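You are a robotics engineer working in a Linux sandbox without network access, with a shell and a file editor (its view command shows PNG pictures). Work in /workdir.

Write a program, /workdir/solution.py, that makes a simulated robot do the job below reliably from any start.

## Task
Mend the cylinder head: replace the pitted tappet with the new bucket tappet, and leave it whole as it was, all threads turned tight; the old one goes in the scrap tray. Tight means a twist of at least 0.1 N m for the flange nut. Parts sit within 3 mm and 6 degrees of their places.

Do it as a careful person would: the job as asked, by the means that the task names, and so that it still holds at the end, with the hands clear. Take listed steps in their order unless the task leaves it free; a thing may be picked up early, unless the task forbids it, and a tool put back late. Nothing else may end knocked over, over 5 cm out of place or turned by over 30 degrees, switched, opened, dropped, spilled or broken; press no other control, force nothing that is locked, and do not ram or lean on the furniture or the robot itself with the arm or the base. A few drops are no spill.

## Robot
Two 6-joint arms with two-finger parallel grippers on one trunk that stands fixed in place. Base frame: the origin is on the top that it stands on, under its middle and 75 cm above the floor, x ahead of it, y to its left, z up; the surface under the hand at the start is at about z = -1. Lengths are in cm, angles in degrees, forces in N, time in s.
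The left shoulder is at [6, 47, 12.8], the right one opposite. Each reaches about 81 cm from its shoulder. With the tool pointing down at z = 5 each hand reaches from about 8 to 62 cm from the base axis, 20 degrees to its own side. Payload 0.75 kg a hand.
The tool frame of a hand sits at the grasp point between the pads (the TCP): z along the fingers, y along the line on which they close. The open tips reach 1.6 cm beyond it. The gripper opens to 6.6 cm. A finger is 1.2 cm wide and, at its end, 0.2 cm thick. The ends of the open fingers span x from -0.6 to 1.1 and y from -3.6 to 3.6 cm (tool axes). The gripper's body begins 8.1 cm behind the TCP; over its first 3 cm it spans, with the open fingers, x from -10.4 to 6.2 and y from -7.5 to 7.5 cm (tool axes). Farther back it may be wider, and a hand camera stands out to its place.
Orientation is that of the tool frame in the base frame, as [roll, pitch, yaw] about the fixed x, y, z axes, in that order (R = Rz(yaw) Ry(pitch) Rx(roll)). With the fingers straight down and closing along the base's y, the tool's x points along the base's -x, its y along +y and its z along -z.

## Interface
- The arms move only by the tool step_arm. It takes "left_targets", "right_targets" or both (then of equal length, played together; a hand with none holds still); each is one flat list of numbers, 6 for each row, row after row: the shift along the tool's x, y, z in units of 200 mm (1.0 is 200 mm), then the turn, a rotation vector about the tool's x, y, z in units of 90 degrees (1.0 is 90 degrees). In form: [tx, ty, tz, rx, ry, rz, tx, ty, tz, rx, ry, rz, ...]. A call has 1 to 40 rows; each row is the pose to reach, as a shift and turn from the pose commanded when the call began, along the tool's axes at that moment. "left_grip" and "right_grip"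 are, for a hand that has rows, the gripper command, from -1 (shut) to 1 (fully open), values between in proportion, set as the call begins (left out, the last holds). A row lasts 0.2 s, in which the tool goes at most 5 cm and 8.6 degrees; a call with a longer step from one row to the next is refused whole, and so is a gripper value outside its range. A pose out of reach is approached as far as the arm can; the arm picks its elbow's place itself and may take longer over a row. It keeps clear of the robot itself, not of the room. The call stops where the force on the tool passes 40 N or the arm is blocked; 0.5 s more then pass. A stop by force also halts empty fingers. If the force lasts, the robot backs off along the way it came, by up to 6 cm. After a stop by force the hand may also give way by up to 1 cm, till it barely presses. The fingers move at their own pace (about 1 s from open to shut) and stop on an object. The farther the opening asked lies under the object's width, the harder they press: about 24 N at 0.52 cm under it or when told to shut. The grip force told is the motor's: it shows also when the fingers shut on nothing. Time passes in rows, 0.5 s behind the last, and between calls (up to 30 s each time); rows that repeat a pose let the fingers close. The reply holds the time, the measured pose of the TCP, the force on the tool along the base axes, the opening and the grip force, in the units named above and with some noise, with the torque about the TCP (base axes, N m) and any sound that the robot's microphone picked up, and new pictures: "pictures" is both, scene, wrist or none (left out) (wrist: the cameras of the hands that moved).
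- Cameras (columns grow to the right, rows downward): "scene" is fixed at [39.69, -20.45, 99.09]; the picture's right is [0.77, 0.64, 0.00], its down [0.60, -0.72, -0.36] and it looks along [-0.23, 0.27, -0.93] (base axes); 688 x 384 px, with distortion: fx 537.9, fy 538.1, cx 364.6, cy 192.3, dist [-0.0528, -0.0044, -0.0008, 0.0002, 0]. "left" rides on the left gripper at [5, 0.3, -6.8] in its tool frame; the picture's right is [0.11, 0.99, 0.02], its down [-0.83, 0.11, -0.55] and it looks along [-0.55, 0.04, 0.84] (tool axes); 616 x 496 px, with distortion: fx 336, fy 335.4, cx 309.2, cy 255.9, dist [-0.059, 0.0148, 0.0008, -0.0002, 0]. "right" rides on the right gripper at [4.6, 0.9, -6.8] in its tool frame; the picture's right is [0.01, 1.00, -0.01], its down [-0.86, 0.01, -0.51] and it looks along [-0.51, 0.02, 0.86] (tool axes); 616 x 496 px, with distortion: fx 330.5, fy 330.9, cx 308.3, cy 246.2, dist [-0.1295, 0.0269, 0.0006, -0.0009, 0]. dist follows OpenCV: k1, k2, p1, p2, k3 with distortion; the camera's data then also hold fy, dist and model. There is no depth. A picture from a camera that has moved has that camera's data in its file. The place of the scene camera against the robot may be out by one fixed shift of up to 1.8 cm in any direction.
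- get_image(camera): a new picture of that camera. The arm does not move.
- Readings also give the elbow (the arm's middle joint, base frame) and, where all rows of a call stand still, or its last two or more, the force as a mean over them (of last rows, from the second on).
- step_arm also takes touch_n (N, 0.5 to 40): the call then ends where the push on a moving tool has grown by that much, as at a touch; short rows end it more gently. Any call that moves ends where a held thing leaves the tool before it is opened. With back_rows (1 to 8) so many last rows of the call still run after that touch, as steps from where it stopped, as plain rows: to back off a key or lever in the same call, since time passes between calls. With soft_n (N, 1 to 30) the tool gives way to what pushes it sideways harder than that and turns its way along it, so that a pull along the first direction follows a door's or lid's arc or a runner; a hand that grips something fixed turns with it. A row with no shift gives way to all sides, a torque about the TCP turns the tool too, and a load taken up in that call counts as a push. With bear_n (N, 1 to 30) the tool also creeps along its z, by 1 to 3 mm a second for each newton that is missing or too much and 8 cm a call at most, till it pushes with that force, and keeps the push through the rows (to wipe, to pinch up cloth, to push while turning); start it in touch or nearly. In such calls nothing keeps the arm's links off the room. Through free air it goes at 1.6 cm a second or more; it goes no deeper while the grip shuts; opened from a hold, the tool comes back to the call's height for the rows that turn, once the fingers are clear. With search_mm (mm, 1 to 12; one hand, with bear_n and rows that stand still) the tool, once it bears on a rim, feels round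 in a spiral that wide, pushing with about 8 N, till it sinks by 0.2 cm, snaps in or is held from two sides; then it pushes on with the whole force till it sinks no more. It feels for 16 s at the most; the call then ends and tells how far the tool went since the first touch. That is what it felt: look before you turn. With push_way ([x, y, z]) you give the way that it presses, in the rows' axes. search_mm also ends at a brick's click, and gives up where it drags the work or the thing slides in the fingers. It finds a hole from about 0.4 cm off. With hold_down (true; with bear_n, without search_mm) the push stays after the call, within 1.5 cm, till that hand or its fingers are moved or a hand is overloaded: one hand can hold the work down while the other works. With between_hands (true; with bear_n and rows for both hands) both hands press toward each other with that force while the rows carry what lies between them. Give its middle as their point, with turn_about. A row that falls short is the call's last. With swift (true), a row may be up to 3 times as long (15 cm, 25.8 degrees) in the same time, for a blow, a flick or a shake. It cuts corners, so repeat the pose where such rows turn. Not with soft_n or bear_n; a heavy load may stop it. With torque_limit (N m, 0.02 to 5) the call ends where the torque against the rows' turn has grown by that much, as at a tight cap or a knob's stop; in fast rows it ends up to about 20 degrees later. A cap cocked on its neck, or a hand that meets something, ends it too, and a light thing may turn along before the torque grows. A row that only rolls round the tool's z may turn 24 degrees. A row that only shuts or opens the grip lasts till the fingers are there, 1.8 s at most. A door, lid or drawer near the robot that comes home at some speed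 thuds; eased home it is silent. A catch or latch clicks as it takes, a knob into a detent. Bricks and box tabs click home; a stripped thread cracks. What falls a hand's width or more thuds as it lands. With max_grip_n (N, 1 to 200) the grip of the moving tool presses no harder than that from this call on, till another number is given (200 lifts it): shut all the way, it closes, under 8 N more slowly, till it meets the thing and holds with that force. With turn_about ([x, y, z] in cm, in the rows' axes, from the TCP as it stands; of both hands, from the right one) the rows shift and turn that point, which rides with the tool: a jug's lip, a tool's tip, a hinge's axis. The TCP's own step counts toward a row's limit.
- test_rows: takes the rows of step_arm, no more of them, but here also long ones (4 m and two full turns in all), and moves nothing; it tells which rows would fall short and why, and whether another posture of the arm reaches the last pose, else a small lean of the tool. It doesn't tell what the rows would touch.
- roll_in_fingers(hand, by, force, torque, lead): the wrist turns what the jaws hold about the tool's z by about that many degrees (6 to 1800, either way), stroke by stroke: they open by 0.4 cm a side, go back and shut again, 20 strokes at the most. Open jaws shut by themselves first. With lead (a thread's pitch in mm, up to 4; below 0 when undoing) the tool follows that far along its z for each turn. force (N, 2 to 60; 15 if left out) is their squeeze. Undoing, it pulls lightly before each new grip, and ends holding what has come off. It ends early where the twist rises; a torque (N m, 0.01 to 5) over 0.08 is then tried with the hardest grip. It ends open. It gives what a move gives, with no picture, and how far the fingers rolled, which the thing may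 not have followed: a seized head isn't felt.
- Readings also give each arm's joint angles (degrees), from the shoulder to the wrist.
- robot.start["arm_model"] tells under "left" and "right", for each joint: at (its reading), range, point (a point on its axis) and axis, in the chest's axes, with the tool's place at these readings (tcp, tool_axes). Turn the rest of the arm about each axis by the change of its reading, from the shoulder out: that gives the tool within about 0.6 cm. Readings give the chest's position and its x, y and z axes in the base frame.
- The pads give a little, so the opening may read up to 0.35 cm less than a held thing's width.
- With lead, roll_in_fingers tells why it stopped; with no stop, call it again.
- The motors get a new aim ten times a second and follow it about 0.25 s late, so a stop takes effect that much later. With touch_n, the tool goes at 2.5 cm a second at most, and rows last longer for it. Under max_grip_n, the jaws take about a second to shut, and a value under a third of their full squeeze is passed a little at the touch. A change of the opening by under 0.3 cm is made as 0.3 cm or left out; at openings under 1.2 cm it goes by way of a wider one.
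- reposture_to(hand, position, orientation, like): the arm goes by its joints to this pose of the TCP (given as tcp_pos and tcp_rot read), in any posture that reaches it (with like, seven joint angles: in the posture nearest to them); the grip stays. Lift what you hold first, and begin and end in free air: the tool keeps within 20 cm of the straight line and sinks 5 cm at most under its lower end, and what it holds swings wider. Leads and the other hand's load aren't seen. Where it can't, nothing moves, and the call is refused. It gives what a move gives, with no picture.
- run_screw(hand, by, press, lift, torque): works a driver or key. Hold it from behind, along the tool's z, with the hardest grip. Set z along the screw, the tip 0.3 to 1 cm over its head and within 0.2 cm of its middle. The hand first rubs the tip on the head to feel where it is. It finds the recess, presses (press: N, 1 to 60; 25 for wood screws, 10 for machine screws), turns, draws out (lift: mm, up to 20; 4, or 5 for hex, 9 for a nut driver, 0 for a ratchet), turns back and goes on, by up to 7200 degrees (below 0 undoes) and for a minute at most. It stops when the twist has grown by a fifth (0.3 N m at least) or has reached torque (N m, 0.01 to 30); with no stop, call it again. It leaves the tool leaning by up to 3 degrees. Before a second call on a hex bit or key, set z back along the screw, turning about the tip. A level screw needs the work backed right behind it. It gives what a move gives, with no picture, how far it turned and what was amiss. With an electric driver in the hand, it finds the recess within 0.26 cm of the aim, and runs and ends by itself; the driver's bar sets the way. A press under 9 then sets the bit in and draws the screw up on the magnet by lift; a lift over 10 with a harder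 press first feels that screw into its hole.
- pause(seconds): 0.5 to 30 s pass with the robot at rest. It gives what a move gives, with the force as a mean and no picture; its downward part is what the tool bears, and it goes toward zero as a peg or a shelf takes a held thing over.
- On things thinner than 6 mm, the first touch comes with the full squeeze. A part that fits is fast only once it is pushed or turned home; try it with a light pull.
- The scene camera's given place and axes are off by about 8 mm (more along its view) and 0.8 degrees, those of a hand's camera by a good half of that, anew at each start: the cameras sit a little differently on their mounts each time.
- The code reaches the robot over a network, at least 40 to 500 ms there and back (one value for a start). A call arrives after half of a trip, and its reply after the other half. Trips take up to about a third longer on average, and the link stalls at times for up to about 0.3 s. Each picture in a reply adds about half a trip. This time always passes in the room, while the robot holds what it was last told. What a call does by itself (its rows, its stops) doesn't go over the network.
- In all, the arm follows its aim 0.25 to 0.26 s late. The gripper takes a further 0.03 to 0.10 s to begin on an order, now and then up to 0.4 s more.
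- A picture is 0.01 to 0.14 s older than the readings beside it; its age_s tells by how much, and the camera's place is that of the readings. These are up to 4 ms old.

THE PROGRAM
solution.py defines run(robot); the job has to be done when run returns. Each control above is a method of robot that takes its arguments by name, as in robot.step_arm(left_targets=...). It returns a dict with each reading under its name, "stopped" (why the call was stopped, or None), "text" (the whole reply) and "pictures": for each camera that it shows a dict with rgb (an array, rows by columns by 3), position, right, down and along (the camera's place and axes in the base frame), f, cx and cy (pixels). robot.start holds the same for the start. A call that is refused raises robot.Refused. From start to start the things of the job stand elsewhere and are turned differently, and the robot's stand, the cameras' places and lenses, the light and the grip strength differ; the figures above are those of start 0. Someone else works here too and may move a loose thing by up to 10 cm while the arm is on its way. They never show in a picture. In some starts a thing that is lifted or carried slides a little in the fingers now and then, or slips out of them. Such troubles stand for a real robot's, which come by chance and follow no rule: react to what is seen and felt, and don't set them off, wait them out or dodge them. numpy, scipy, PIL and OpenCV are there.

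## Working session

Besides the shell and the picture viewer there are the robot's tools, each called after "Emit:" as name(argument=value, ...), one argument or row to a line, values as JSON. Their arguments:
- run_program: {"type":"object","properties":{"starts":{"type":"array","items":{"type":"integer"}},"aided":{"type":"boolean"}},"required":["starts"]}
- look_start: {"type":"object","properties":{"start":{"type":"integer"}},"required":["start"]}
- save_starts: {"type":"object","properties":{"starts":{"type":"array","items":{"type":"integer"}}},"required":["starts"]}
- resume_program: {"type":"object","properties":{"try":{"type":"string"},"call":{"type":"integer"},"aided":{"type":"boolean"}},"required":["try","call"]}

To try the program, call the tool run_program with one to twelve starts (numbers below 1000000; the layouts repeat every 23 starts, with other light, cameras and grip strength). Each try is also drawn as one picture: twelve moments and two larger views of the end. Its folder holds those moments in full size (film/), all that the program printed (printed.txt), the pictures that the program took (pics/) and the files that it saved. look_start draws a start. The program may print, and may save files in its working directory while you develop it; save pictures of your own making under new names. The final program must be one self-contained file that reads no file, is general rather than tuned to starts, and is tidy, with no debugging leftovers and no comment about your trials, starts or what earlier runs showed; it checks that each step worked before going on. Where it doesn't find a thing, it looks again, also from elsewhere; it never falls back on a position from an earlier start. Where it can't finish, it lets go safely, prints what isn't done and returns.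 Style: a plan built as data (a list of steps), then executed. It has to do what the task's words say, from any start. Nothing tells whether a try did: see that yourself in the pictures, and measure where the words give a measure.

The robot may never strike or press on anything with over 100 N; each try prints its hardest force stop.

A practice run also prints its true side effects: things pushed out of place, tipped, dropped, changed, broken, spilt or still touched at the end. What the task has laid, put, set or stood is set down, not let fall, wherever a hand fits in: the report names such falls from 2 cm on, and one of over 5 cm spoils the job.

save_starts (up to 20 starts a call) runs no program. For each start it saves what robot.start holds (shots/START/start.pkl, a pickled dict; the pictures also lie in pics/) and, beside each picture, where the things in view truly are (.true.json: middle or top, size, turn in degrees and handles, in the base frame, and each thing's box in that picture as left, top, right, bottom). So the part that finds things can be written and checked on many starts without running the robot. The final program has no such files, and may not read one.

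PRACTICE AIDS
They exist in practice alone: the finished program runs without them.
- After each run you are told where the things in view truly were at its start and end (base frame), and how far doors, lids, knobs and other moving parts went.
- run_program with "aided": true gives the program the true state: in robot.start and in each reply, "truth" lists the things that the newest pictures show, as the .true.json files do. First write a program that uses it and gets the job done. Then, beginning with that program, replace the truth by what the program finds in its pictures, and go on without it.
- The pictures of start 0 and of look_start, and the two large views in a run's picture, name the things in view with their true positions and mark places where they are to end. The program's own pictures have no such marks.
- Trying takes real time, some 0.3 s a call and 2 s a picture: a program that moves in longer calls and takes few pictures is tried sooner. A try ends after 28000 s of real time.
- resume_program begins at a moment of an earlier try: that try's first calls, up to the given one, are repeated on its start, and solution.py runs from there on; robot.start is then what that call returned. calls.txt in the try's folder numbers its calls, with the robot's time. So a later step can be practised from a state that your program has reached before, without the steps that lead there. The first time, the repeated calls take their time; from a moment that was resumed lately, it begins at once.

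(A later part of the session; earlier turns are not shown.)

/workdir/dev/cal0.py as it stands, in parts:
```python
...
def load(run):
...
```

```bash
cd /workdir && ls . src dev runs && cat src/10_geometry.py src/20_view.py
```

```text
.:
__pycache__
dev
pics
runs
shots
solution.py
src
start0
view

dev:
ba0.py
build.sh
cal0.py
cal1.py
core.py
exp1.py
exp2.py
exp3.py
geo0.py
harness.py
kin0.py
kin1.py
lib.py
mont.py
survey.py
views.pkl
vis.py

runs:
002_start1
004_start0
005_start0
006_start0
007_start0
007_start14
007_start3
007_start8
008_start0
009_start0

src:
10_geometry.py
20_view.py
30_arm.py
40_head.py
60_job.py
"""Replace the pitted tappet of a cylinder head.

The holes in the head's deck and the fingertips, both seen by the hand cameras, tell where the hands truly are.
Lengths are in cm, angles in degrees unless they are joint vectors (radians), poses are 4 x 4 matrices.
"""
from dataclasses import dataclass
from itertools import combinations, permutations, product

import cv2
import numpy as np
from numpy.linalg import inv, norm
from scipy import ndimage
from scipy.spatial.transform import Rotation


class Trouble(Exception):
    """A step did not have the effect it should have."""


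# ---------------------------------------------------------------------------------------------------- geometry

UP = np.array([0.0, 0.0, 1.0])


def rotation(vector):
    return cv2.Rodrigues(np.asarray(vector, float))[0]


def rotation_vector(matrix):
    return Rotation.from_matrix(matrix).as_rotvec()


def turn(axis, degrees):
    return rotation(np.eye(3)["xyz".index(axis)] * np.radians(degrees))


def frame(position=(0, 0, 0), axes=np.eye(3)):
    pose = np.eye(4)
    pose[:3, :3], pose[:3, 3] = axes, position
    return pose


def nudge(values):
    """The pose made of a shift and a rotation vector in degrees."""
    return frame(values[:3], rotation(np.radians(values[3:])))


def shifted(pose, shift):
    return frame(pose[:3, 3] + shift, pose[:3, :3])


def down(yaw=0.0, lean=0.0):
    """Tool axes with the fingers down; a positive lean brings the camera over the fingertips."""
    return turn("z", yaw) @ np.diag([-1.0, 1.0, -1.0]) @ turn("y", lean)


def carry(pose, points):
    return np.asarray(points, float) @ pose[:3, :3].T + pose[:3, 3]


def unit(vectors):
    return vectors / (norm(vectors, axis=-1, keepdims=True) + 1e-12)


def wrap(degrees, period=360.0):
    return (degrees + period / 2) % period - period / 2


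def bearing(vector):
    return np.degrees(np.arctan2(vector[1], vector[0]))


def circle(count):
    angles = np.arange(count) * 2 * np.pi / count
    return np.c_[np.cos(angles), np.sin(angles), np.zeros(count)]


def grid(*ranges):
    return np.stack(np.meshgrid(*ranges, indexing="ij"), axis=-1).astype(float)


def adjust(residuals, spread, start=None, rounds=6):
    """Robust Gauss-Newton fit. Residuals are in units of their noise; each value has a zero-mean prior."""
    spread = np.asarray(spread, float)
    values = np.zeros(len(spread)) if start is None else np.array(start, float)
    for _ in range(rounds):
        errors = residuals(values)
        slopes = np.array([(residuals(values + step) - errors) / 1e-4 for step in 1e-4 * np.eye(len(values))])
        weight = np.ones(len(errors))
        for _ in range(8):
            normal = (slopes * weight) @ slopes.T + np.diag(spread ** -2)
            change = -np.linalg.solve(normal, slopes @ (weight * errors) + values / spread ** 2)
            weight = 1 / (1 + ((errors + change @ slopes) / 2) ** 2)
        values = values + change
        if np.abs(change).max() < 2e-3:
            break
    return values


# ---------------------------------------------------------------------------------------------------- pictures

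class View:
    """A picture with the pose of its camera."""

    def __init__(self, picture):
        self.colour = cv2.GaussianBlur(picture["rgb"].astype(np.float32), (0, 0), 0.7)
        self.grey = self.colour.mean(axis=2)
        self.focal = np.array([picture["f"], picture.get("fy", picture["f"])])
        self.centre = np.array([picture["cx"], picture["cy"]])
        self.lens = np.array(picture.get("dist", np.zeros(5)), float)
        axes = Rotation.from_matrix(np.c_[picture["right"], picture["down"], picture["along"]]).as_matrix()
        self.pose = frame(picture["position"], axes)
        self.arm = self.joints = self.tool = self.opening = None

    def project(self, points, pose=None):
        pose = self.pose if pose is None else pose
        local = (np.asarray(points, float) - pose[:3, 3]) @ pose[:3, :3]
        x, y = np.moveaxis(local[..., :2] / np.maximum(local[..., 2:], 0.01), -1, 0)
        r2 = np.minimum(x * x + y * y, 2.5)
        k1, k2, p1, p2, k3 = self.lens
        gain = 1 + r2 * (k1 + r2 * (k2 + r2 * k3)) + 2 * p1 * y + 2 * p2 * x
        bent = np.stack([x * gain + p2 * r2, y * gain + p1 * r2], axis=-1)
        return np.where((r2 < 2.5)[..., None], bent * self.focal + self.centre, -999.0)

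    def rays(self, pixels):
        pixels = np.asarray(pixels, float)
        matrix = np.array([[self.focal[0], 0, self.centre[0]], [0, self.focal[1], self.centre[1]], [0, 0, 1]])
        flat = cv2.undistortPointsIter(pixels.reshape(-1, 1, 2), matrix, self.lens, None, None,
                                       (cv2.TERM_CRITERIA_COUNT, 20, 0))[:, 0]
        return (np.c_[flat, np.ones(len(flat))] @ self.pose[:3, :3].T).reshape(pixels.shape[:-1] + (3,))

    def on_level(self, pixels, height):
        rays = self.rays(pixels)
        return self.pose[:3, 3] + rays * (height - self.pose[2, 3]) / np.minimum(rays[..., 2:], -1e-3)

    def holds(self, pixels, margin=2):
        return ((pixels >= margin) & (pixels <= np.array(self.grey.shape[::-1]) - 1 - margin)).all(axis=-1)

    def sample(self, pixels, image=None):
        image = self.grey if image is None else image
        flat = np.asarray(pixels, np.float32).reshape(-1, 2)
        sheet = np.resize(flat, (len(flat) // 1024 + 1, 1024, 2))
        values = cv2.remap(image, sheet, None, cv2.INTER_LINEAR, borderMode=cv2.BORDER_REPLICATE)
        return values.reshape(-1, *image.shape[2:])[:len(flat)].reshape(pixels.shape[:-1] + image.shape[2:])

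    def outline(self, points, tangents, pose=None):
        """Pixels of edge points and their normals, which point outward for an outline that runs anticlockwise."""
        pixels = self.project(points, pose)
        along = unit(self.project(points + 0.01 * tangents, pose) - pixels)
        return pixels, along[..., ::-1] * [-1, 1]

    def edges(self, pixels, normals, reach, sign=0):
        """The strongest edge along each normal (sign 1: lighter outside, -1: darker, 0: either) and its strength."""
        steps = np.arange(-reach - 1, reach + 1.01, 0.5)
        lines = pixels[:, None] + steps[:, None] * normals[:, None]
        along = normals[:, None, ::-1] * [1, -1]
        profile = self.sample(np.array([lines - along, lines, lines + along])).mean(axis=0)
        slope = profile[:, 2:] - profile[:, :-2]
        sign = np.broadcast_to(sign, len(pixels))[:, None]
        slope = np.where(sign == 0, np.abs(slope), slope * sign)
        best = slope[:, 1:-1].argmax(axis=1) + 1
        before, peak, after = (slope[np.arange(len(best)), best + k] for k in (-1, 0, 1))
        bend = np.minimum(before - 2 * peak + after, -1e-6)
        offset = steps[best + 1] + np.clip(0.25 * (before - after) / bend, -0.5, 0.5)
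        return pixels + offset[:, None] * normals, np.where((peak >= before) & (peak >= after), peak, 0.0)


def dark_discs(view, height, radius):
    """Pixels of the centres of all whole dark discs of about that radius on a level."""
    ground = cv2.morphologyEx(view.grey, cv2.MORPH_CLOSE, np.ones((61, 61), np.uint8))
    dark = (view.grey < 0.55 * ground).astype(np.uint8)
    ring, found = circle(24), []
    for contour in cv2.findContours(dark, cv2.RETR_LIST, cv2.CHAIN_APPROX_NONE)[0]:
        if not 12 <= len(contour) <= 250:
            continue
        rim = view.on_level(contour[:, 0], height)
        centre = (rim.max(axis=0) + rim.min(axis=0)) / 2
        spokes = norm(rim - centre, axis=1)
        size = spokes.mean()
        if not 0.6 * radius < size < 1.3 * radius or spokes.std() > 0.2 * radius:
            continue
        for reach in (3, 2):
            pixels, normals = view.outline(centre + size * ring, np.cross(UP, ring))
            spokes = norm(view.on_level(view.edges(pixels, normals, reach, 1)[0], height) - centre, axis=1)
            fit = np.linalg.lstsq(ring + UP, spokes, rcond=None)[0]
            centre, size = centre + fit * [1, 1, 0], fit[2]
        rough = np.abs(spokes - (ring + UP) @ fit).max() / size
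        inside = view.sample(view.project(centre + 0.45 * size * ring)).max()
        outside = np.percentile(view.sample(view.project(centre + 1.4 * size * ring)), 30)
        if view.holds(pixels).all() and rough < 0.09 and abs(size / radius - 1) < 0.2 and inside < 0.6 * outside:
            found.append(view.project(centre))
    return np.array(found).reshape(-1, 2)


def polyline(corners, spacing, trim=0.12):
    """Points and tangents along straight edges, kept off the corners."""
    points, tangents = [], []
    for a, b in zip(corners[:-1], corners[1:]):
        parts = np.linspace(trim, 1 - trim, max(3, round(norm(b - a) / spacing)))
        points.append(a + parts[:, None] * (b - a))
        tangents.append(np.tile(unit(b - a), (len(parts), 1)))
    return np.vstack(points), np.vstack(tangents)
```

```bash
cd /workdir && cat src/30_arm.py src/40_head.py
```

```text
# ---------------------------------------------------------------------------------------------------- arms

OPEN = 6.6
TIP = 1.6
# Outline of a fingertip as its camera sees it, in tool axes with y counted from the gripping face.
FINGER = np.array([[1.16, 0.88, 0], [0.845, 0.166, TIP], [0.845, 0, TIP], [-0.152, 0, TIP], [-0.717, 0.15, 0]])


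def finger_edges(opening):
    parts = polyline(FINGER[:2], 0.16), polyline(FINGER[2:], 0.16)
    points = np.vstack([part[0] for part in parts]) + [0, opening / 2, 0]
    tangents = np.vstack([part[1] for part in parts])
    return np.r_[points, points * [1, -1, 1]], np.r_[tangents, tangents * [-1, 1, -1]]


class Chain:
    """The kinematics of one arm."""
    USED = [0, 1, 3, 4, 5, 6]

    def __init__(self, model, chest):
        self.zero = np.radians(np.array(model["at"])[self.USED])
        self.limits = np.radians(np.array(model["range"])[self.USED])
        self.points = np.array(model["point"])[self.USED] + chest
        self.axes = unit(np.array(model["axis"])[self.USED])
        self.tool = frame(model["tcp"] + chest, Rotation.from_matrix(np.array(model["tool_axes"]).T).as_matrix())

    def links(self, joints):
        poses = [np.eye(4)]
        for axis, point, angle in zip(self.axes, self.points, joints - self.zero):
            axes = rotation(axis * angle)
            poses.append(poses[-1] @ frame(point - axes @ point, axes))
        return poses[1:]

    def pose(self, joints):
        return self.links(joints)[-1] @ self.tool

    def solve(self, goal, joints, still=()):
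        """Joints for a pose; with some joints kept still, the position goes before the orientation."""
        joints = joints.copy()
        weight = np.repeat([1.0, 2.0 if still else 20.0], 3)
        free = [j for j in range(6) if j not in still]
        for _ in range(40):
            links = self.links(joints)
            pose = links[-1] @ self.tool
            axes = np.array([link[:3, :3] @ axis for link, axis in zip(links, self.axes)])
            levers = pose[:3, 3] - np.array([carry(link, point) for link, point in zip(links, self.points)])
            slopes = (np.c_[np.cross(axes, levers), axes] * weight)[free]
            error = np.r_[goal[:3, 3] - pose[:3, 3], rotation_vector(goal[:3, :3] @ pose[:3, :3].T)] * weight
            step = np.linalg.solve(slopes @ slopes.T + 0.01 * np.eye(len(free)), slopes @ error)
            joints[free] += step * min(1.0, 0.3 / (np.abs(step).max() + 1e-12))
            if np.abs(step).max() < 1e-5:
                break
        return joints


class Arm:
    """One arm, moved by its true pose: the readings corrected by joint offsets and by the newest look."""
    SHOULDER = 1
    LEAST_MOVE = np.radians([0.03, 0.05, 0.05, 0.08, 0.06, 0.3])

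    def __init__(self, robot, side):
        self.robot, self.side = robot, side
        self.chain = Chain(robot.start["arm_model"][side], np.array(robot.start["chest position"]))
        self.base = self.chain.points[self.SHOULDER]
        self.sign = np.sign(self.base[1])
        self.play = np.radians([0.14, 1.05, 0.42, 0.15, 0.2, 0.17])
        self.wound = np.zeros(6)
        self.bias, self.fix = np.zeros(6), np.eye(4)
        self.eye = self.told_eye = self.view = self.load = None
        self.take(robot.start)

    @property
    def pose(self):
        return self.fix @ self.chain.pose(self.joints + self.bias)

    @property
    def position(self):
        return self.pose[:3, 3]

    def reading(self, name):
        return np.array(self.reply[f"{self.side}_{name}"])

    def take(self, reply):
        self.reply = reply
        read = frame(self.reading("tcp_pos"), Rotation.from_euler("xyz", self.reading("tcp_rot"), True).as_matrix())
        self.joints = self.chain.solve(read, np.radians(self.reading("joint angles")[Chain.USED]))
        self.opening = float(self.reading("opening"))
        self.view = View(reply["pictures"][self.side]) if self.side in (reply.get("pictures") or {}) else None
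        if self.view:
            if self.eye is None:
                self.eye = self.told_eye = inv(read) @ self.view.pose
            self.view.arm, self.view.joints, self.view.opening = self, self.joints, self.opening
            self.place_view(self.view, self.fix)
        return reply

    def place_view(self, view, fix=np.eye(4)):
        view.tool = fix @ self.chain.pose(view.joints + self.bias)
        view.pose = view.tool @ self.eye

    def joints_for(self, goal, near=None, still=()):
        near = self.joints if near is None else near
        return self.chain.solve(inv(self.fix) @ goal, near + self.bias, still) - self.bias

    def send(self, steps, grip=None, look=False, **options):
        rows = [np.r_[step[:3, 3] / 20, np.degrees(rotation_vector(step[:3, :3])) / 90] for step in steps]
        options[f"{self.side}_targets"] = [round(float(value), 6) for value in np.ravel(rows)]
        if grip is not None:
            options[f"{self.side}_grip"] = float(np.clip(2 * grip / OPEN - 1, -1, 1))
        if look:
            options["pictures"] = "wrist"
        return self.take(self.robot.step_arm(**options))

    def stay(self, rows=1, **options):
        before = self.joints
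        reply = self.send([np.eye(4)] * rows, **options)
        self.wound = self.wound + before - self.joints
        return reply

    def move(self, goal, pace=3.0, **options):
        """Go straight to a pose, leading each joint by the play that its friction leaves."""
        start, first = self.pose, self.joints
        shift, twist = goal[:3, 3] - start[:3, 3], rotation_vector(goal[:3, :3] @ start[:3, :3].T)
        count = int(np.clip(np.ceil(max(norm(shift) / pace, np.degrees(norm(twist)) / 6)), 1, 38))
        slight = abs(self.joints_for(goal) - first)[self.SHOULDER] < np.radians(0.45) and norm(shift) < 5
        joints, wound, aims = first, self.wound, []
        for part in np.linspace(0, 1, count + 1)[1:]:
            pose = frame(start[:3, 3] + part * shift, rotation(part * twist) @ start[:3, :3])
            change = self.joints_for(pose, joints, (self.SHOULDER,) if slight else ()) - joints
            moving = np.abs(change) * count > self.LEAST_MOVE
            wound = np.where(moving, np.sign(change) * self.play, np.clip(wound, -self.play / 2, self.play / 2))
            if count > 1 and not aims:
                aims.append(self.chain.pose(joints + wound))
            joints = joints + change
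            aims.append(self.chain.pose(joints + wound))
        reply = self.send(inv(self.chain.pose(first + self.wound)) @ np.array(aims + aims[-1:]), **options)
        if "commanded pose is now the measured" in (reply["stopped"] or ""):
            self.wound = np.zeros(6)
            return reply
        left = joints + wound - self.joints
        moved = moving & ((np.abs(self.joints - first) > np.radians(0.1)) | (count > 3))
        if count <= 2 and not reply["stopped"]:
            reversed_now = moved & (np.sign(wound) * self.wound < -0.2 * self.play)
            learnt = np.clip(left * np.sign(wound), 0.3 * self.play, 1.7 * self.play + 0.002)
            self.play = np.where(reversed_now, 0.85 * self.play + 0.15 * learnt, self.play)
        self.wound = np.where(moved, np.sign(wound) * self.play, np.clip(left, -self.play, self.play))
        return reply

    def settle(self, goal, within=0.06, height=0.15, tries=6):
        """Repeat a short move until the tool rests close enough to the goal."""
        for _ in range(tries):
            pose = self.pose
            miss = goal[:3, 3] - pose[:3, 3]
            askew = np.degrees(norm(rotation_vector(goal[:3, :3] @ pose[:3, :3].T)))
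            if norm(miss[:2]) < within and abs(miss[2]) < height and askew < 1.0:
                return True
            self.move(goal)
        return False


# ---------------------------------------------------------------------------------------------------- the head

# The head's proportions: origin in the middle of its deck, x along the camshaft. Its size is measured anew.
HOLES = grid([-11.9, -5.853, 5.853, 11.9], [-4.194, 4.194], [0]).reshape(-1, 3)
HOLE_RADIUS = 0.535
DECK_HEIGHT = 9.19
SEATS = [-10.45, -6.7, -1.88, 1.88, 6.7, 10.45]
BEARINGS = [-4.28, 4.28]
STUD_SPAN, STUD_TOP = 2.12, 5.31
AXIS_HEIGHT, CAP_TOP, TAPPET_TOP = 2.71, 4.43, 1.17


class Head:
    """Where the cylinder head stands and how large it is."""

    def __init__(self, position, yaw, size=1.0):
        self.position, self.yaw, self.size = np.array(position, float), yaw, size
        self.axes = turn("z", yaw)

    def at(self, *point):
        return self.position + self.size * np.asarray(point if len(point) > 1 else point[0], float) @ self.axes.T

    def local(self, points):
        return (np.asarray(points) - self.position) @ self.axes / self.size

    @property
    def bench(self):
        return self.position[2] - DECK_HEIGHT * self.size


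def spot_head(view, deck):
    """The head as its pattern of holes shows it, or None."""
    pixels = dark_discs(view, deck, HOLE_RADIUS)
    if len(pixels) < 5:
        return None
    spots, model = view.on_level(pixels[:14], deck) @ [1, 1j, 0], HOLES @ [1, 1j, 0]
    guesses = []
    for (a, b), (i, j) in product(combinations(spots, 2), permutations(model, 2)):
        gain = (a - b) / (i - j)
        if abs(abs(gain) - 1) < 0.22 and gain.imag >= 0:
            gaps = np.abs((a + gain * (model - i))[:, None] - spots).min(axis=1)
            guesses.append((np.maximum(0, 1 - gaps ** 2).sum(), a - gain * i, gain))
    score, origin, gain = max(guesses, key=lambda guess: guess[0], default=(0, 0, 0))
    return Head([origin.real, origin.imag, deck], np.degrees(np.angle(gain)), abs(gain)) if score > 4.2 else None


def match_holes(view, head, slack):
    """Which holes the view shows, and their pixels; slack is how far the camera's pose may be out."""
    pixels = dark_discs(view, head.position[2], HOLE_RADIUS * head.size)
    if not len(pixels):
        return np.zeros(0, int), pixels
    offsets = view.on_level(pixels, head.position[2]) - head.at(HOLES)[:, None]
    shifts = [shift for shift in offsets.reshape(-1, 3) if norm(shift) < slack] or [np.zeros(3)]
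    gaps = max((norm(offsets - shift, axis=2) for shift in shifts),
               key=lambda gaps: np.maximum(0, 0.5 * slack - gaps.min(axis=1)).sum())
    holes = np.nonzero(gaps.min(axis=1) < 0.5 * slack)[0]
    return holes, pixels[gaps.argmin(axis=1)[holes]]


def fit_fingers(arm, views):
    """Find the open fingertips in the mean of several views; gives their residuals for a camera mount."""
    picture = {"rgb": np.mean([view.colour for view in views], axis=0), "f": views[0].focal[0],
               "fy": views[0].focal[1], "cx": views[0].centre[0], "cy": views[0].centre[1], "dist": views[0].lens,
               **dict(zip(("right", "down", "along", "position"), arm.told_eye[:3].T))}
    view = View(picture)
    points, tangents = finger_edges(views[0].opening)
    normals = view.outline(points, tangents)[1]
    across, deep = np.arange(-1.5, 1.51, 0.1), np.arange(-1.8, 1.81, 0.2)
    shifts = grid(across, across, deep).reshape(-1, 3)
    trial = view.project(points - (shifts @ view.pose[:3, :3].T)[:, None])
    soft = np.log(cv2.GaussianBlur(view.grey, (0, 0), 1.5) + 10)
    contrast = (view.sample(trial + 3 * normals, soft) - view.sample(trial - 3 * normals, soft)).mean(axis=1)
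    mount = np.r_[shifts[contrast.argmax()], np.zeros(3)]

    def residuals(values):
        return ((view.project(points, view.pose @ nudge(values)) - edge) * normals).sum(axis=1)[strength > 4] / 0.4

    for reach in (5, 2):
        pixels, normals = view.outline(points, tangents, view.pose @ nudge(mount))
        edge, strength = view.edges(pixels, normals, reach, 1)
        mount = adjust(residuals, Calibration.MOUNT_SPREAD, mount)
    if np.sum(np.abs(residuals(mount)) < 2) < 0.7 * len(points):
        raise Trouble(f"the {arm.side} camera does not show its fingertips")
    return mount, residuals


class Calibration:
    """Fits the head, the arms' joint offsets and the cameras' mounts to all sightings of holes and fingers."""
    MOUNT_SPREAD = [0.4, 0.4, 0.6, 0.4, 0.4, 0.4]
    JOINT_SPREAD = [1.5, 0.6, 0.6, 3.0, 2.0, 3.0]

    def __init__(self, head):
        self.first = head
        self.values = np.zeros(5)
        self.arms, self.fingers, self.sightings = [], [], []

    def add_arm(self, arm, views):
        mount, residuals = fit_fingers(arm, views)
        self.arms.append(arm)
        self.fingers.append(residuals)
        self.values = np.r_[self.values, np.zeros(6), mount]
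        arm.eye = arm.told_eye @ nudge(mount)

    def head(self, values):
        return Head(self.first.position + values[:3], self.first.yaw + values[3], 1 + values[4])

    def residuals(self, values):
        holes = self.head(values).at(HOLES)
        own = values[5:].reshape(-1, 2, 6)
        errors = [fingers(mount) for fingers, (_, mount) in zip(self.fingers, own)]
        for view, seen, pixels in self.sightings:
            bias, mount = own[self.arms.index(view.arm)]
            pose = view.arm.chain.pose(view.joints + np.radians(bias)) @ view.arm.told_eye @ nudge(mount)
            errors.append((view.project(holes[seen], pose) - pixels).ravel() / 0.4)
        return np.concatenate(errors)

    def solve(self):
        spread = [5, 5, 2, 10, 0.03] + (self.JOINT_SPREAD + self.MOUNT_SPREAD) * len(self.arms)
        self.values = adjust(self.residuals, spread, self.values)
        for arm, (bias, mount) in zip(self.arms, self.values[5:].reshape(-1, 2, 6)):
            arm.bias, arm.eye, arm.fix = np.radians(bias), arm.told_eye @ nudge(mount), np.eye(4)
        return self.head(self.values)
```

```bash
cd /workdir && cat src/60_job.py dev/harness.py dev/exp3.py dev/build.sh; cat runs/009_start0/calls.txt | tail -20; tail -30 runs/009_start0/trace.txt
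```

```text
# ---------------------------------------------------------------------------------------------------- the job

class Job:
    """What is known of the bench, and the moves that the steps are made of."""

    def __init__(self, robot):
        self.robot = robot
        self.arms = [Arm(robot, "right"), Arm(robot, "left")]
        self.head = self.calibration = None
        self.views = []

    def home(self, arm):
        return frame([24, 36 * arm.sign, 28], down())

    def nearest_arm(self, point):
        return min(self.arms, key=lambda arm: norm((point - arm.base)[:2]))

    def look(self, arm):
        """The hand's present view, with the arm's pose corrected by the holes that it shows."""
        if arm.view is None:
            arm.stay(look=True)
        view = arm.view
        arm.place_view(view)
        seen, pixels = match_holes(view, self.head, 0.8)
        arm.fix = np.eye(4)
        if len(seen):
            holes, tool = self.head.at(HOLES[seen]), view.tool
            change = adjust(lambda v: (view.project(holes, tool @ nudge(v) @ arm.eye) - pixels).ravel() / 0.2,
                            [0.07] * 3 + [0.15] * 3, rounds=2)
            arm.fix = tool @ nudge(change) @ inv(tool)
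            arm.place_view(view, arm.fix)
            trace("look", arm.side, seen, change)
        return view

    def find_head(self, arm):
        for x, y, yaw in ((17, 5, 0), (15, 0, 0), (22, 8, 20), (14, 12, -20), (25, 2, 0), (12, 4, 0)):
            arm.move(frame([x, y * arm.sign, 26], down(yaw * arm.sign, 12)), look=True)
            self.views.append(arm.view)
            head = spot_head(arm.view, DECK_HEIGHT - 0.5)
            if head:
                return head
        raise Trouble("the cylinder head was not found")

    def survey(self, arm):
        for x, y in ((24, 27), (14, 25), (4, 25)):
            arm.move(frame([x, y * arm.sign, 29], down(0, 22)), look=True)
            self.views.append(arm.view)
        arm.move(frame([16, 18 * arm.sign, 28], down(0, 12)), look=True)
        self.views.append(arm.view)
        rough = self.find_head(arm)
        self.calibration = self.calibration or Calibration(rough)
        self.calibration.sightings.append((arm.view, *match_holes(arm.view, rough, 2.0)))
        self.calibration.add_arm(arm, [view for view in self.views if view.arm is arm])
        self.head = self.calibration.solve()
        for along, across, height, yaw in ((4, 3, 12, 0), (3, 0, 14, 80), (3, 1, 13, 35), (0, 1, 13, -35),
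                                           (1, 0, 14, -80), (9, 2, 11, 0)):
            spot = self.head.position + [across, along * arm.sign, height]
            reach = (spot - arm.base) * [1, 1, 0]
            arm.move(frame(spot - unit(reach) * max(0, norm(reach) - 50), down(yaw * arm.sign)), look=True)
            self.views.append(arm.view)
            self.calibration.sightings.append((arm.view, *match_holes(arm.view, self.head, 1.6)))
            self.head = self.calibration.solve()
            trace("cal", arm.side, len(self.calibration.sightings[-1][1]), self.calibration.values[:5], np.std(self.calibration.residuals(self.calibration.values)))
        arm.move(frame(arm.position + 4 * UP, down()))
        arm.move(self.home(arm))
        for view in self.views:
            view.arm.place_view(view)



# ---- development harness
import pickle, os, time, sys, types, traceback
np.set_printoptions(precision=2, suppress=True, linewidth=200, legacy='1.25')
_CALLS=[0]; _LOG=[]
def trace(*a):
    with open('trace.txt','a') as f: print(f'[{_CALLS[0]}]',*[round(float(x),2) if isinstance(x,(float,np.floating)) else x for x in a],file=f)
class Counting:
    def __init__(s,robot): s.r=robot; s.start=robot.start; s.Refused=robot.Refused
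    def __getattr__(s,name):
        f=getattr(s.r,name)
        def g(**k):
            try: r=f(**k)
            except s.r.Refused as e:
                trace('REFUSED',name,e); raise
            _CALLS[0]+=1
            h=k.get('hand') or ('left' if 'left_targets' in k else 'right')
            _LOG.append((_CALLS[0],name,k,{a:b for a,b in r.items() if a!='pictures'}))
            with open('raw.txt','a') as o:
                print(_CALLS[0],name,h,{a:(round(b,2) if isinstance(b,float) else b) for a,b in k.items() if 'targets' not in a},r.get('clock'),*[r.get(f'{h}_{n}') for n in('tcp_pos','tcp_rot','contact_force','torque','opening','grasp_force')],r.get('stopped'),
                  [l for l in r['text'].split('\n') if not l.startswith(('left_','right_','clock','chest','left joints allow','right joints allow'))],file=o)
            return r
        return g
class _P(pickle.Pickler):
    def persistent_id(s,o):
        if isinstance(o,Counting): return 'robot'
        if isinstance(o,types.FunctionType) and '<locals>' in o.__qualname__: return 'none'
        if isinstance(o,(type,types.FunctionType)) and globals().get(o.__name__) is o and o.__module__==View.__module__: return 'g:'+o.__name__
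        if isinstance(o,np.ndarray) and o.dtype==np.float32 and o.size>100000 and o.ndim>=2 and o.min()>=0 and 20<o.max()<=255.1 and o.shape[2:] in((),(3,)): return ('im',cv2.imencode('.png',np.round(o).astype(np.uint8))[1].tobytes())
class _U(pickle.Unpickler):
    robot=None
    def persistent_load(s,k):
        if isinstance(k,tuple): return cv2.imdecode(np.frombuffer(k[1],np.uint8),-1).astype(np.float32)
        return s.robot if k=='robot' else None if k=='none' else globals()[k[2:]]
def save_state(job,name=None):
    with open(name or f'state_{_CALLS[0]}.pkl','wb') as f: _P(f).dump((job,_CALLS[0]))
def load_state(path,robot=None):
    u=_U(open(path,'rb')); u.robot=robot; job,_CALLS[0]=u.load(); return job
def run(robot):
    robot=Counting(robot); job=Job(robot)
    for arm in job.arms: arm.move(job.home(arm))
    for arm in job.arms: job.survey(arm)
    h=job.head; trace(h.position,h.yaw,h.size,job.calibration.values)
    save_state(job)
    arm=job.arms[0]
    top=h.at(-4.28,STUD_SPAN,5.66)
    R=down(h.yaw-90)
    arm.move(frame(top+[0,0,8],R)); arm.move(frame(top+[0,0,2.6],R),grip=2.6,look=True); job.look(arm)
    g=frame(top+[0,0,2.0],R); arm.settle(g); job.look(arm); trace(arm.position-g[:3,3])
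    g=frame(top+[0,0,0.85],R); arm.move(g,pace=.4); arm.settle(g,.08,.08); job.look(arm); trace(arm.position-g[:3,3])
    save_state(job)
    for k in range(4):
        r=arm.take(robot.roll_in_fingers(hand='right',by=-720,lead=-1.25))
        job.look(arm); trace(arm.position-g[:3,3],arm.opening)
        if arm.opening<1.6: break
#!/bin/sh
cd /workdir; cat src/*.py dev/harness.py > dev/lib.py; cat dev/lib.py "$@" > solution.py; python3 -m py_compile solution.py
24 59.9 s step_arm
25 63.7 s step_arm
26 66.6 s step_arm
27 70.7 s step_arm
28 72.4 s step_arm
29 75.9 s step_arm
30 79.6 s step_arm
31 81.0 s step_arm
32 82.2 s step_arm
33 83.5 s step_arm
34 84.6 s step_arm
35 85.7 s step_arm
36 86.7 s step_arm
37 87.8 s step_arm
38 88.7 s step_arm
39 90.5 s step_arm
40 91.6 s step_arm
41 92.4 s step_arm
42 198.5 s roll_in_fingers
43 199.4 s step_arm
[8] cal right 4 [-0.97 -0.23 -0.57  2.39 -0.02] 0.28
[9] cal right 2 [-0.99 -0.21 -0.69  2.24 -0.02] 0.27
[10] cal right 4 [-1.04 -0.27 -0.73  2.55 -0.02] 0.28
[11] cal right 3 [-1.04 -0.52 -0.58  3.03 -0.02] 0.34
[12] cal right 5 [-0.98 -0.59 -0.54  2.78 -0.01] 0.42
[13] cal right 5 [-1.   -0.61 -0.46  2.88 -0.02] 0.46
[22] cal left 2 [-0.82 -0.57 -0.56  2.64 -0.02] 0.43
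[23] cal left 2 [-0.88 -0.53 -0.6   2.73 -0.02] 0.46
[24] cal left 3 [-0.67 -0.52 -0.64  2.46 -0.02] 0.53
[25] cal left 4 [-0.23 -0.46 -0.75  1.91 -0.01] 0.61
[26] cal left 5 [-0.29 -0.44 -0.76  1.99 -0.01] 0.63
[27] cal left 2 [-0.2  -0.44 -0.72  1.86 -0.01] 0.66
[29] [12.71 -4.77  7.97] 91.89 0.99 [-0.2  -0.44 -0.72  1.86 -0.01 -1.18 -0.47  0.56  1.3   0.61 -2.84  0.24 -0.37  0.17 -0.7  -0.33  0.04  2.34  0.92 -0.68 -5.89 -0.91  0.75 -0.53 -0.01 -0.08  0.01  0.31 -0.18]
[31] look right [1 3 5] [ 0.01  0.03 -0.02  0.08  0.01 -0.01]
[38] look right [1 3 5] [0.01 0.04 0.02 0.07 0.   0.02]
[38] [-0.06  0.07 -0.05]
[41] look right [1 3 5] [0.01 0.03 0.04 0.09 0.   0.02]
[41] [-0.05 -0.02  0.03]
[43] look right [0] [ 0.03  0.03  0.01 -0.01  0.02 -0.03]
[43] [ 0.08 -0.17  1.05] 0.0
```

View /workdir/view/a.png

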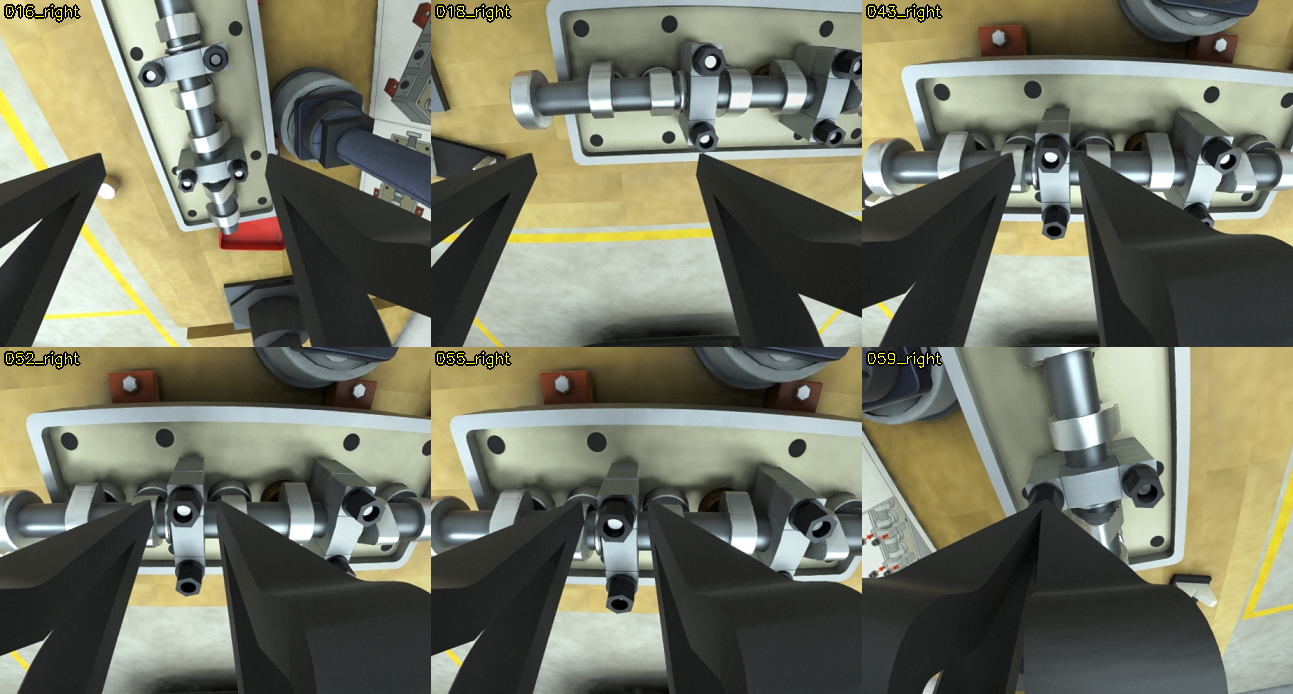

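```bash
cd /workdir && tail -5 runs/009_start0/raw.txt; ls runs/009_start0 runs/009_start0/film; python3 -c "
import json
d=json.load(open('shots/0/pics/000_scene.true.json'))
print(json.dumps(d)[:3000])
" || ls shots/0 shots/0/*
```

```text
39 step_arm right {} 90.5 [10.51, -8.57, 14.18] [179.7, 1.4, -179.5] [0.8, 1.5, 4.6] [-0.3, 0.06, -0.02] 2.6 0.0 None []
40 step_arm right {} 91.6 [10.43, -8.57, 14.43] [-180.0, 1.1, -179.5] [-1.4, -8.8, -5.2] [0.35, -0.12, 0.0] 2.6 0.1 None []
41 step_arm right {'pictures': 'wrist'} 92.4 [10.43, -8.57, 14.43] [-180.0, 1.1, -179.5] [-0.6, -9.3, -5.8] [0.38, -0.12, 0.0] 2.6 0.0 None []
42 roll_in_fingers right {'hand': 'right', 'by': -720, 'lead': -1.25} 198.5 [10.51, -8.71, 15.42] [178.4, 0.7, 78.2] [0.3, 4.4, 3.3] [-0.37, 0.08, 0.01] 0.0 4.7 the grip shut on nothing ['fingers rolled: -345.0', 'strokes: 4', 'stopped: the grip shut on nothing']
43 step_arm right {'pictures': 'wrist'} 199.4 [10.51, -8.71, 15.42] [178.4, 0.7, 78.2] [0.5, 5.3, 3.4] [-0.41, 0.12, -0.06] 0.0 4.6 None []
runs/009_start0:
calls.txt
film
film.png
pics
printed.txt
raw.txt
solution.py
state_29.pkl
state_41.pkl
trace.txt

runs/009_start0/film:
00_0s.png
01_11s.png
02_18s.png
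03_31s.png
04_36s.png
05_49s.png
06_57s.png
07_71s.png
08_76s.png
09_87s.png
10_92s.png
11_200s.png
{"time_s": 0.0, "things": [{"name": "bucket tappet", "centre": [13.3, -15.1, 7.9], "size": [2.9, 2.9, 2.5], "yaw": 93.0, "tilt": 0, "foot_top_z": [6.7, 9.2], "box": [257, 254, 270, 267]}, {"name": "bucket tappet", "centre": [13.1, -11.4, 7.9], "size": [2.9, 2.9, 2.5], "yaw": 93.0, "tilt": 0, "foot_top_z": [6.7, 9.2], "box": [271, 238, 284, 250]}, {"name": "bucket tappet", "centre": [29.9, 6.3, 0.3], "size": [2.9, 2.9, 2.5], "yaw": 49.0, "tilt": 0, "foot_top_z": [-1.0, 1.5], "box": [404, 230, 420, 249]}, {"name": "bucket tappet", "centre": [12.5, 1.7, 7.9], "size": [2.9, 2.9, 2.5], "yaw": 93.0, "tilt": 0, "foot_top_z": [6.7, 9.2], "box": [324, 183, 332, 192]}, {"name": "bucket tappet", "centre": [12.4, 5.4, 7.9], "size": [2.9, 2.9, 2.5], "yaw": 93.0, "tilt": 0, "foot_top_z": [6.7, 9.2], "box": [333, 173, 341, 178]}, {"name": "camshaft", "centre": [12.9, -6.4, 10.8], "size": [27.9, 4.0, 4.1], "yaw": 93.0, "tilt": 0, "foot_top_z": [8.7, 12.9], "box": [229, 153, 348, 287]}, {"name": "cam bearing cap", "centre": [13.0, -9.1, 11.5], "size": [1.6, 5.8, 1.7], "yaw": 93.0, "tilt": 0, "foot_top_z": [10.7, 12.4], "box": [264, 214, 298, 242]}, {"name": "cam bearing cap", "centre": [12.6, -0.6, 11.5], "size": [1.6, 5.8, 1.7], "yaw": 93.0, "tilt": 0, "foot_top_z": [10.7, 12.4], "box": [297, 178, 329, 204]}, {"name": "flange nut", "centre": [15.1, -9.0, 13.2], "size": [1.6, 1.6, 1.2], "yaw": -100.0, "tilt": 0, "foot_top_z": [12.6, 13.8], "box": [285, 226, 295, 236]}, {"name": "flange nut", "centre": [10.9, -9.1, 13.1], "size": [1.6, 1.6, 1.2], "yaw": -119.0, "tilt": 0, "foot_top_z": [12.4, 13.7], "box": [265, 211, 276, 221]}, {"name": "flange nut", "centre": [14.7, -0.5, 13.0], "size": [1.6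, 1.6, 1.2], "yaw": 93.0, "tilt": 0, "foot_top_z": [12.4, 13.6], "box": [318, 187, 328, 198]}, {"name": "flange nut", "centre": [10.5, -0.7, 13.0], "size": [1.6, 1.6, 1.2], "yaw": 93.0, "tilt": 0, "foot_top_z": [12.4, 13.6], "box": [299, 173, 308, 184]}, {"name": "pitted tappet", "centre": [12.7, -3.0, 7.9], "size": [2.9, 2.9, 2.5], "yaw": 93.0, "tilt": 0, "foot_top_z": [6.7, 9.2], "box": [303, 200, 314, 213]}, {"name": "scrap tray", "top": [8.6, 18.5, -0.6], "size": [11.2, 8.6], "yaw": 167.0}, {"name": "camshaft rest", "centre": [24.3, -37.2, 1.1], "size": [12.3, 6.1, 4.1], "yaw": 73.0, "tilt": 0, "foot_top_z": [-1.0, 3.1], "box": [204, 374, 266, 401]}, {"name": "red scrap tray", "centre": [8.6, 18.5, 0.3], "size": [12.1, 9.6, 2.5], "yaw": -13.0, "tilt": 0, "foot_top_z": [-1.0, 1.5], "box": [332, 94, 401, 163]}]}
```

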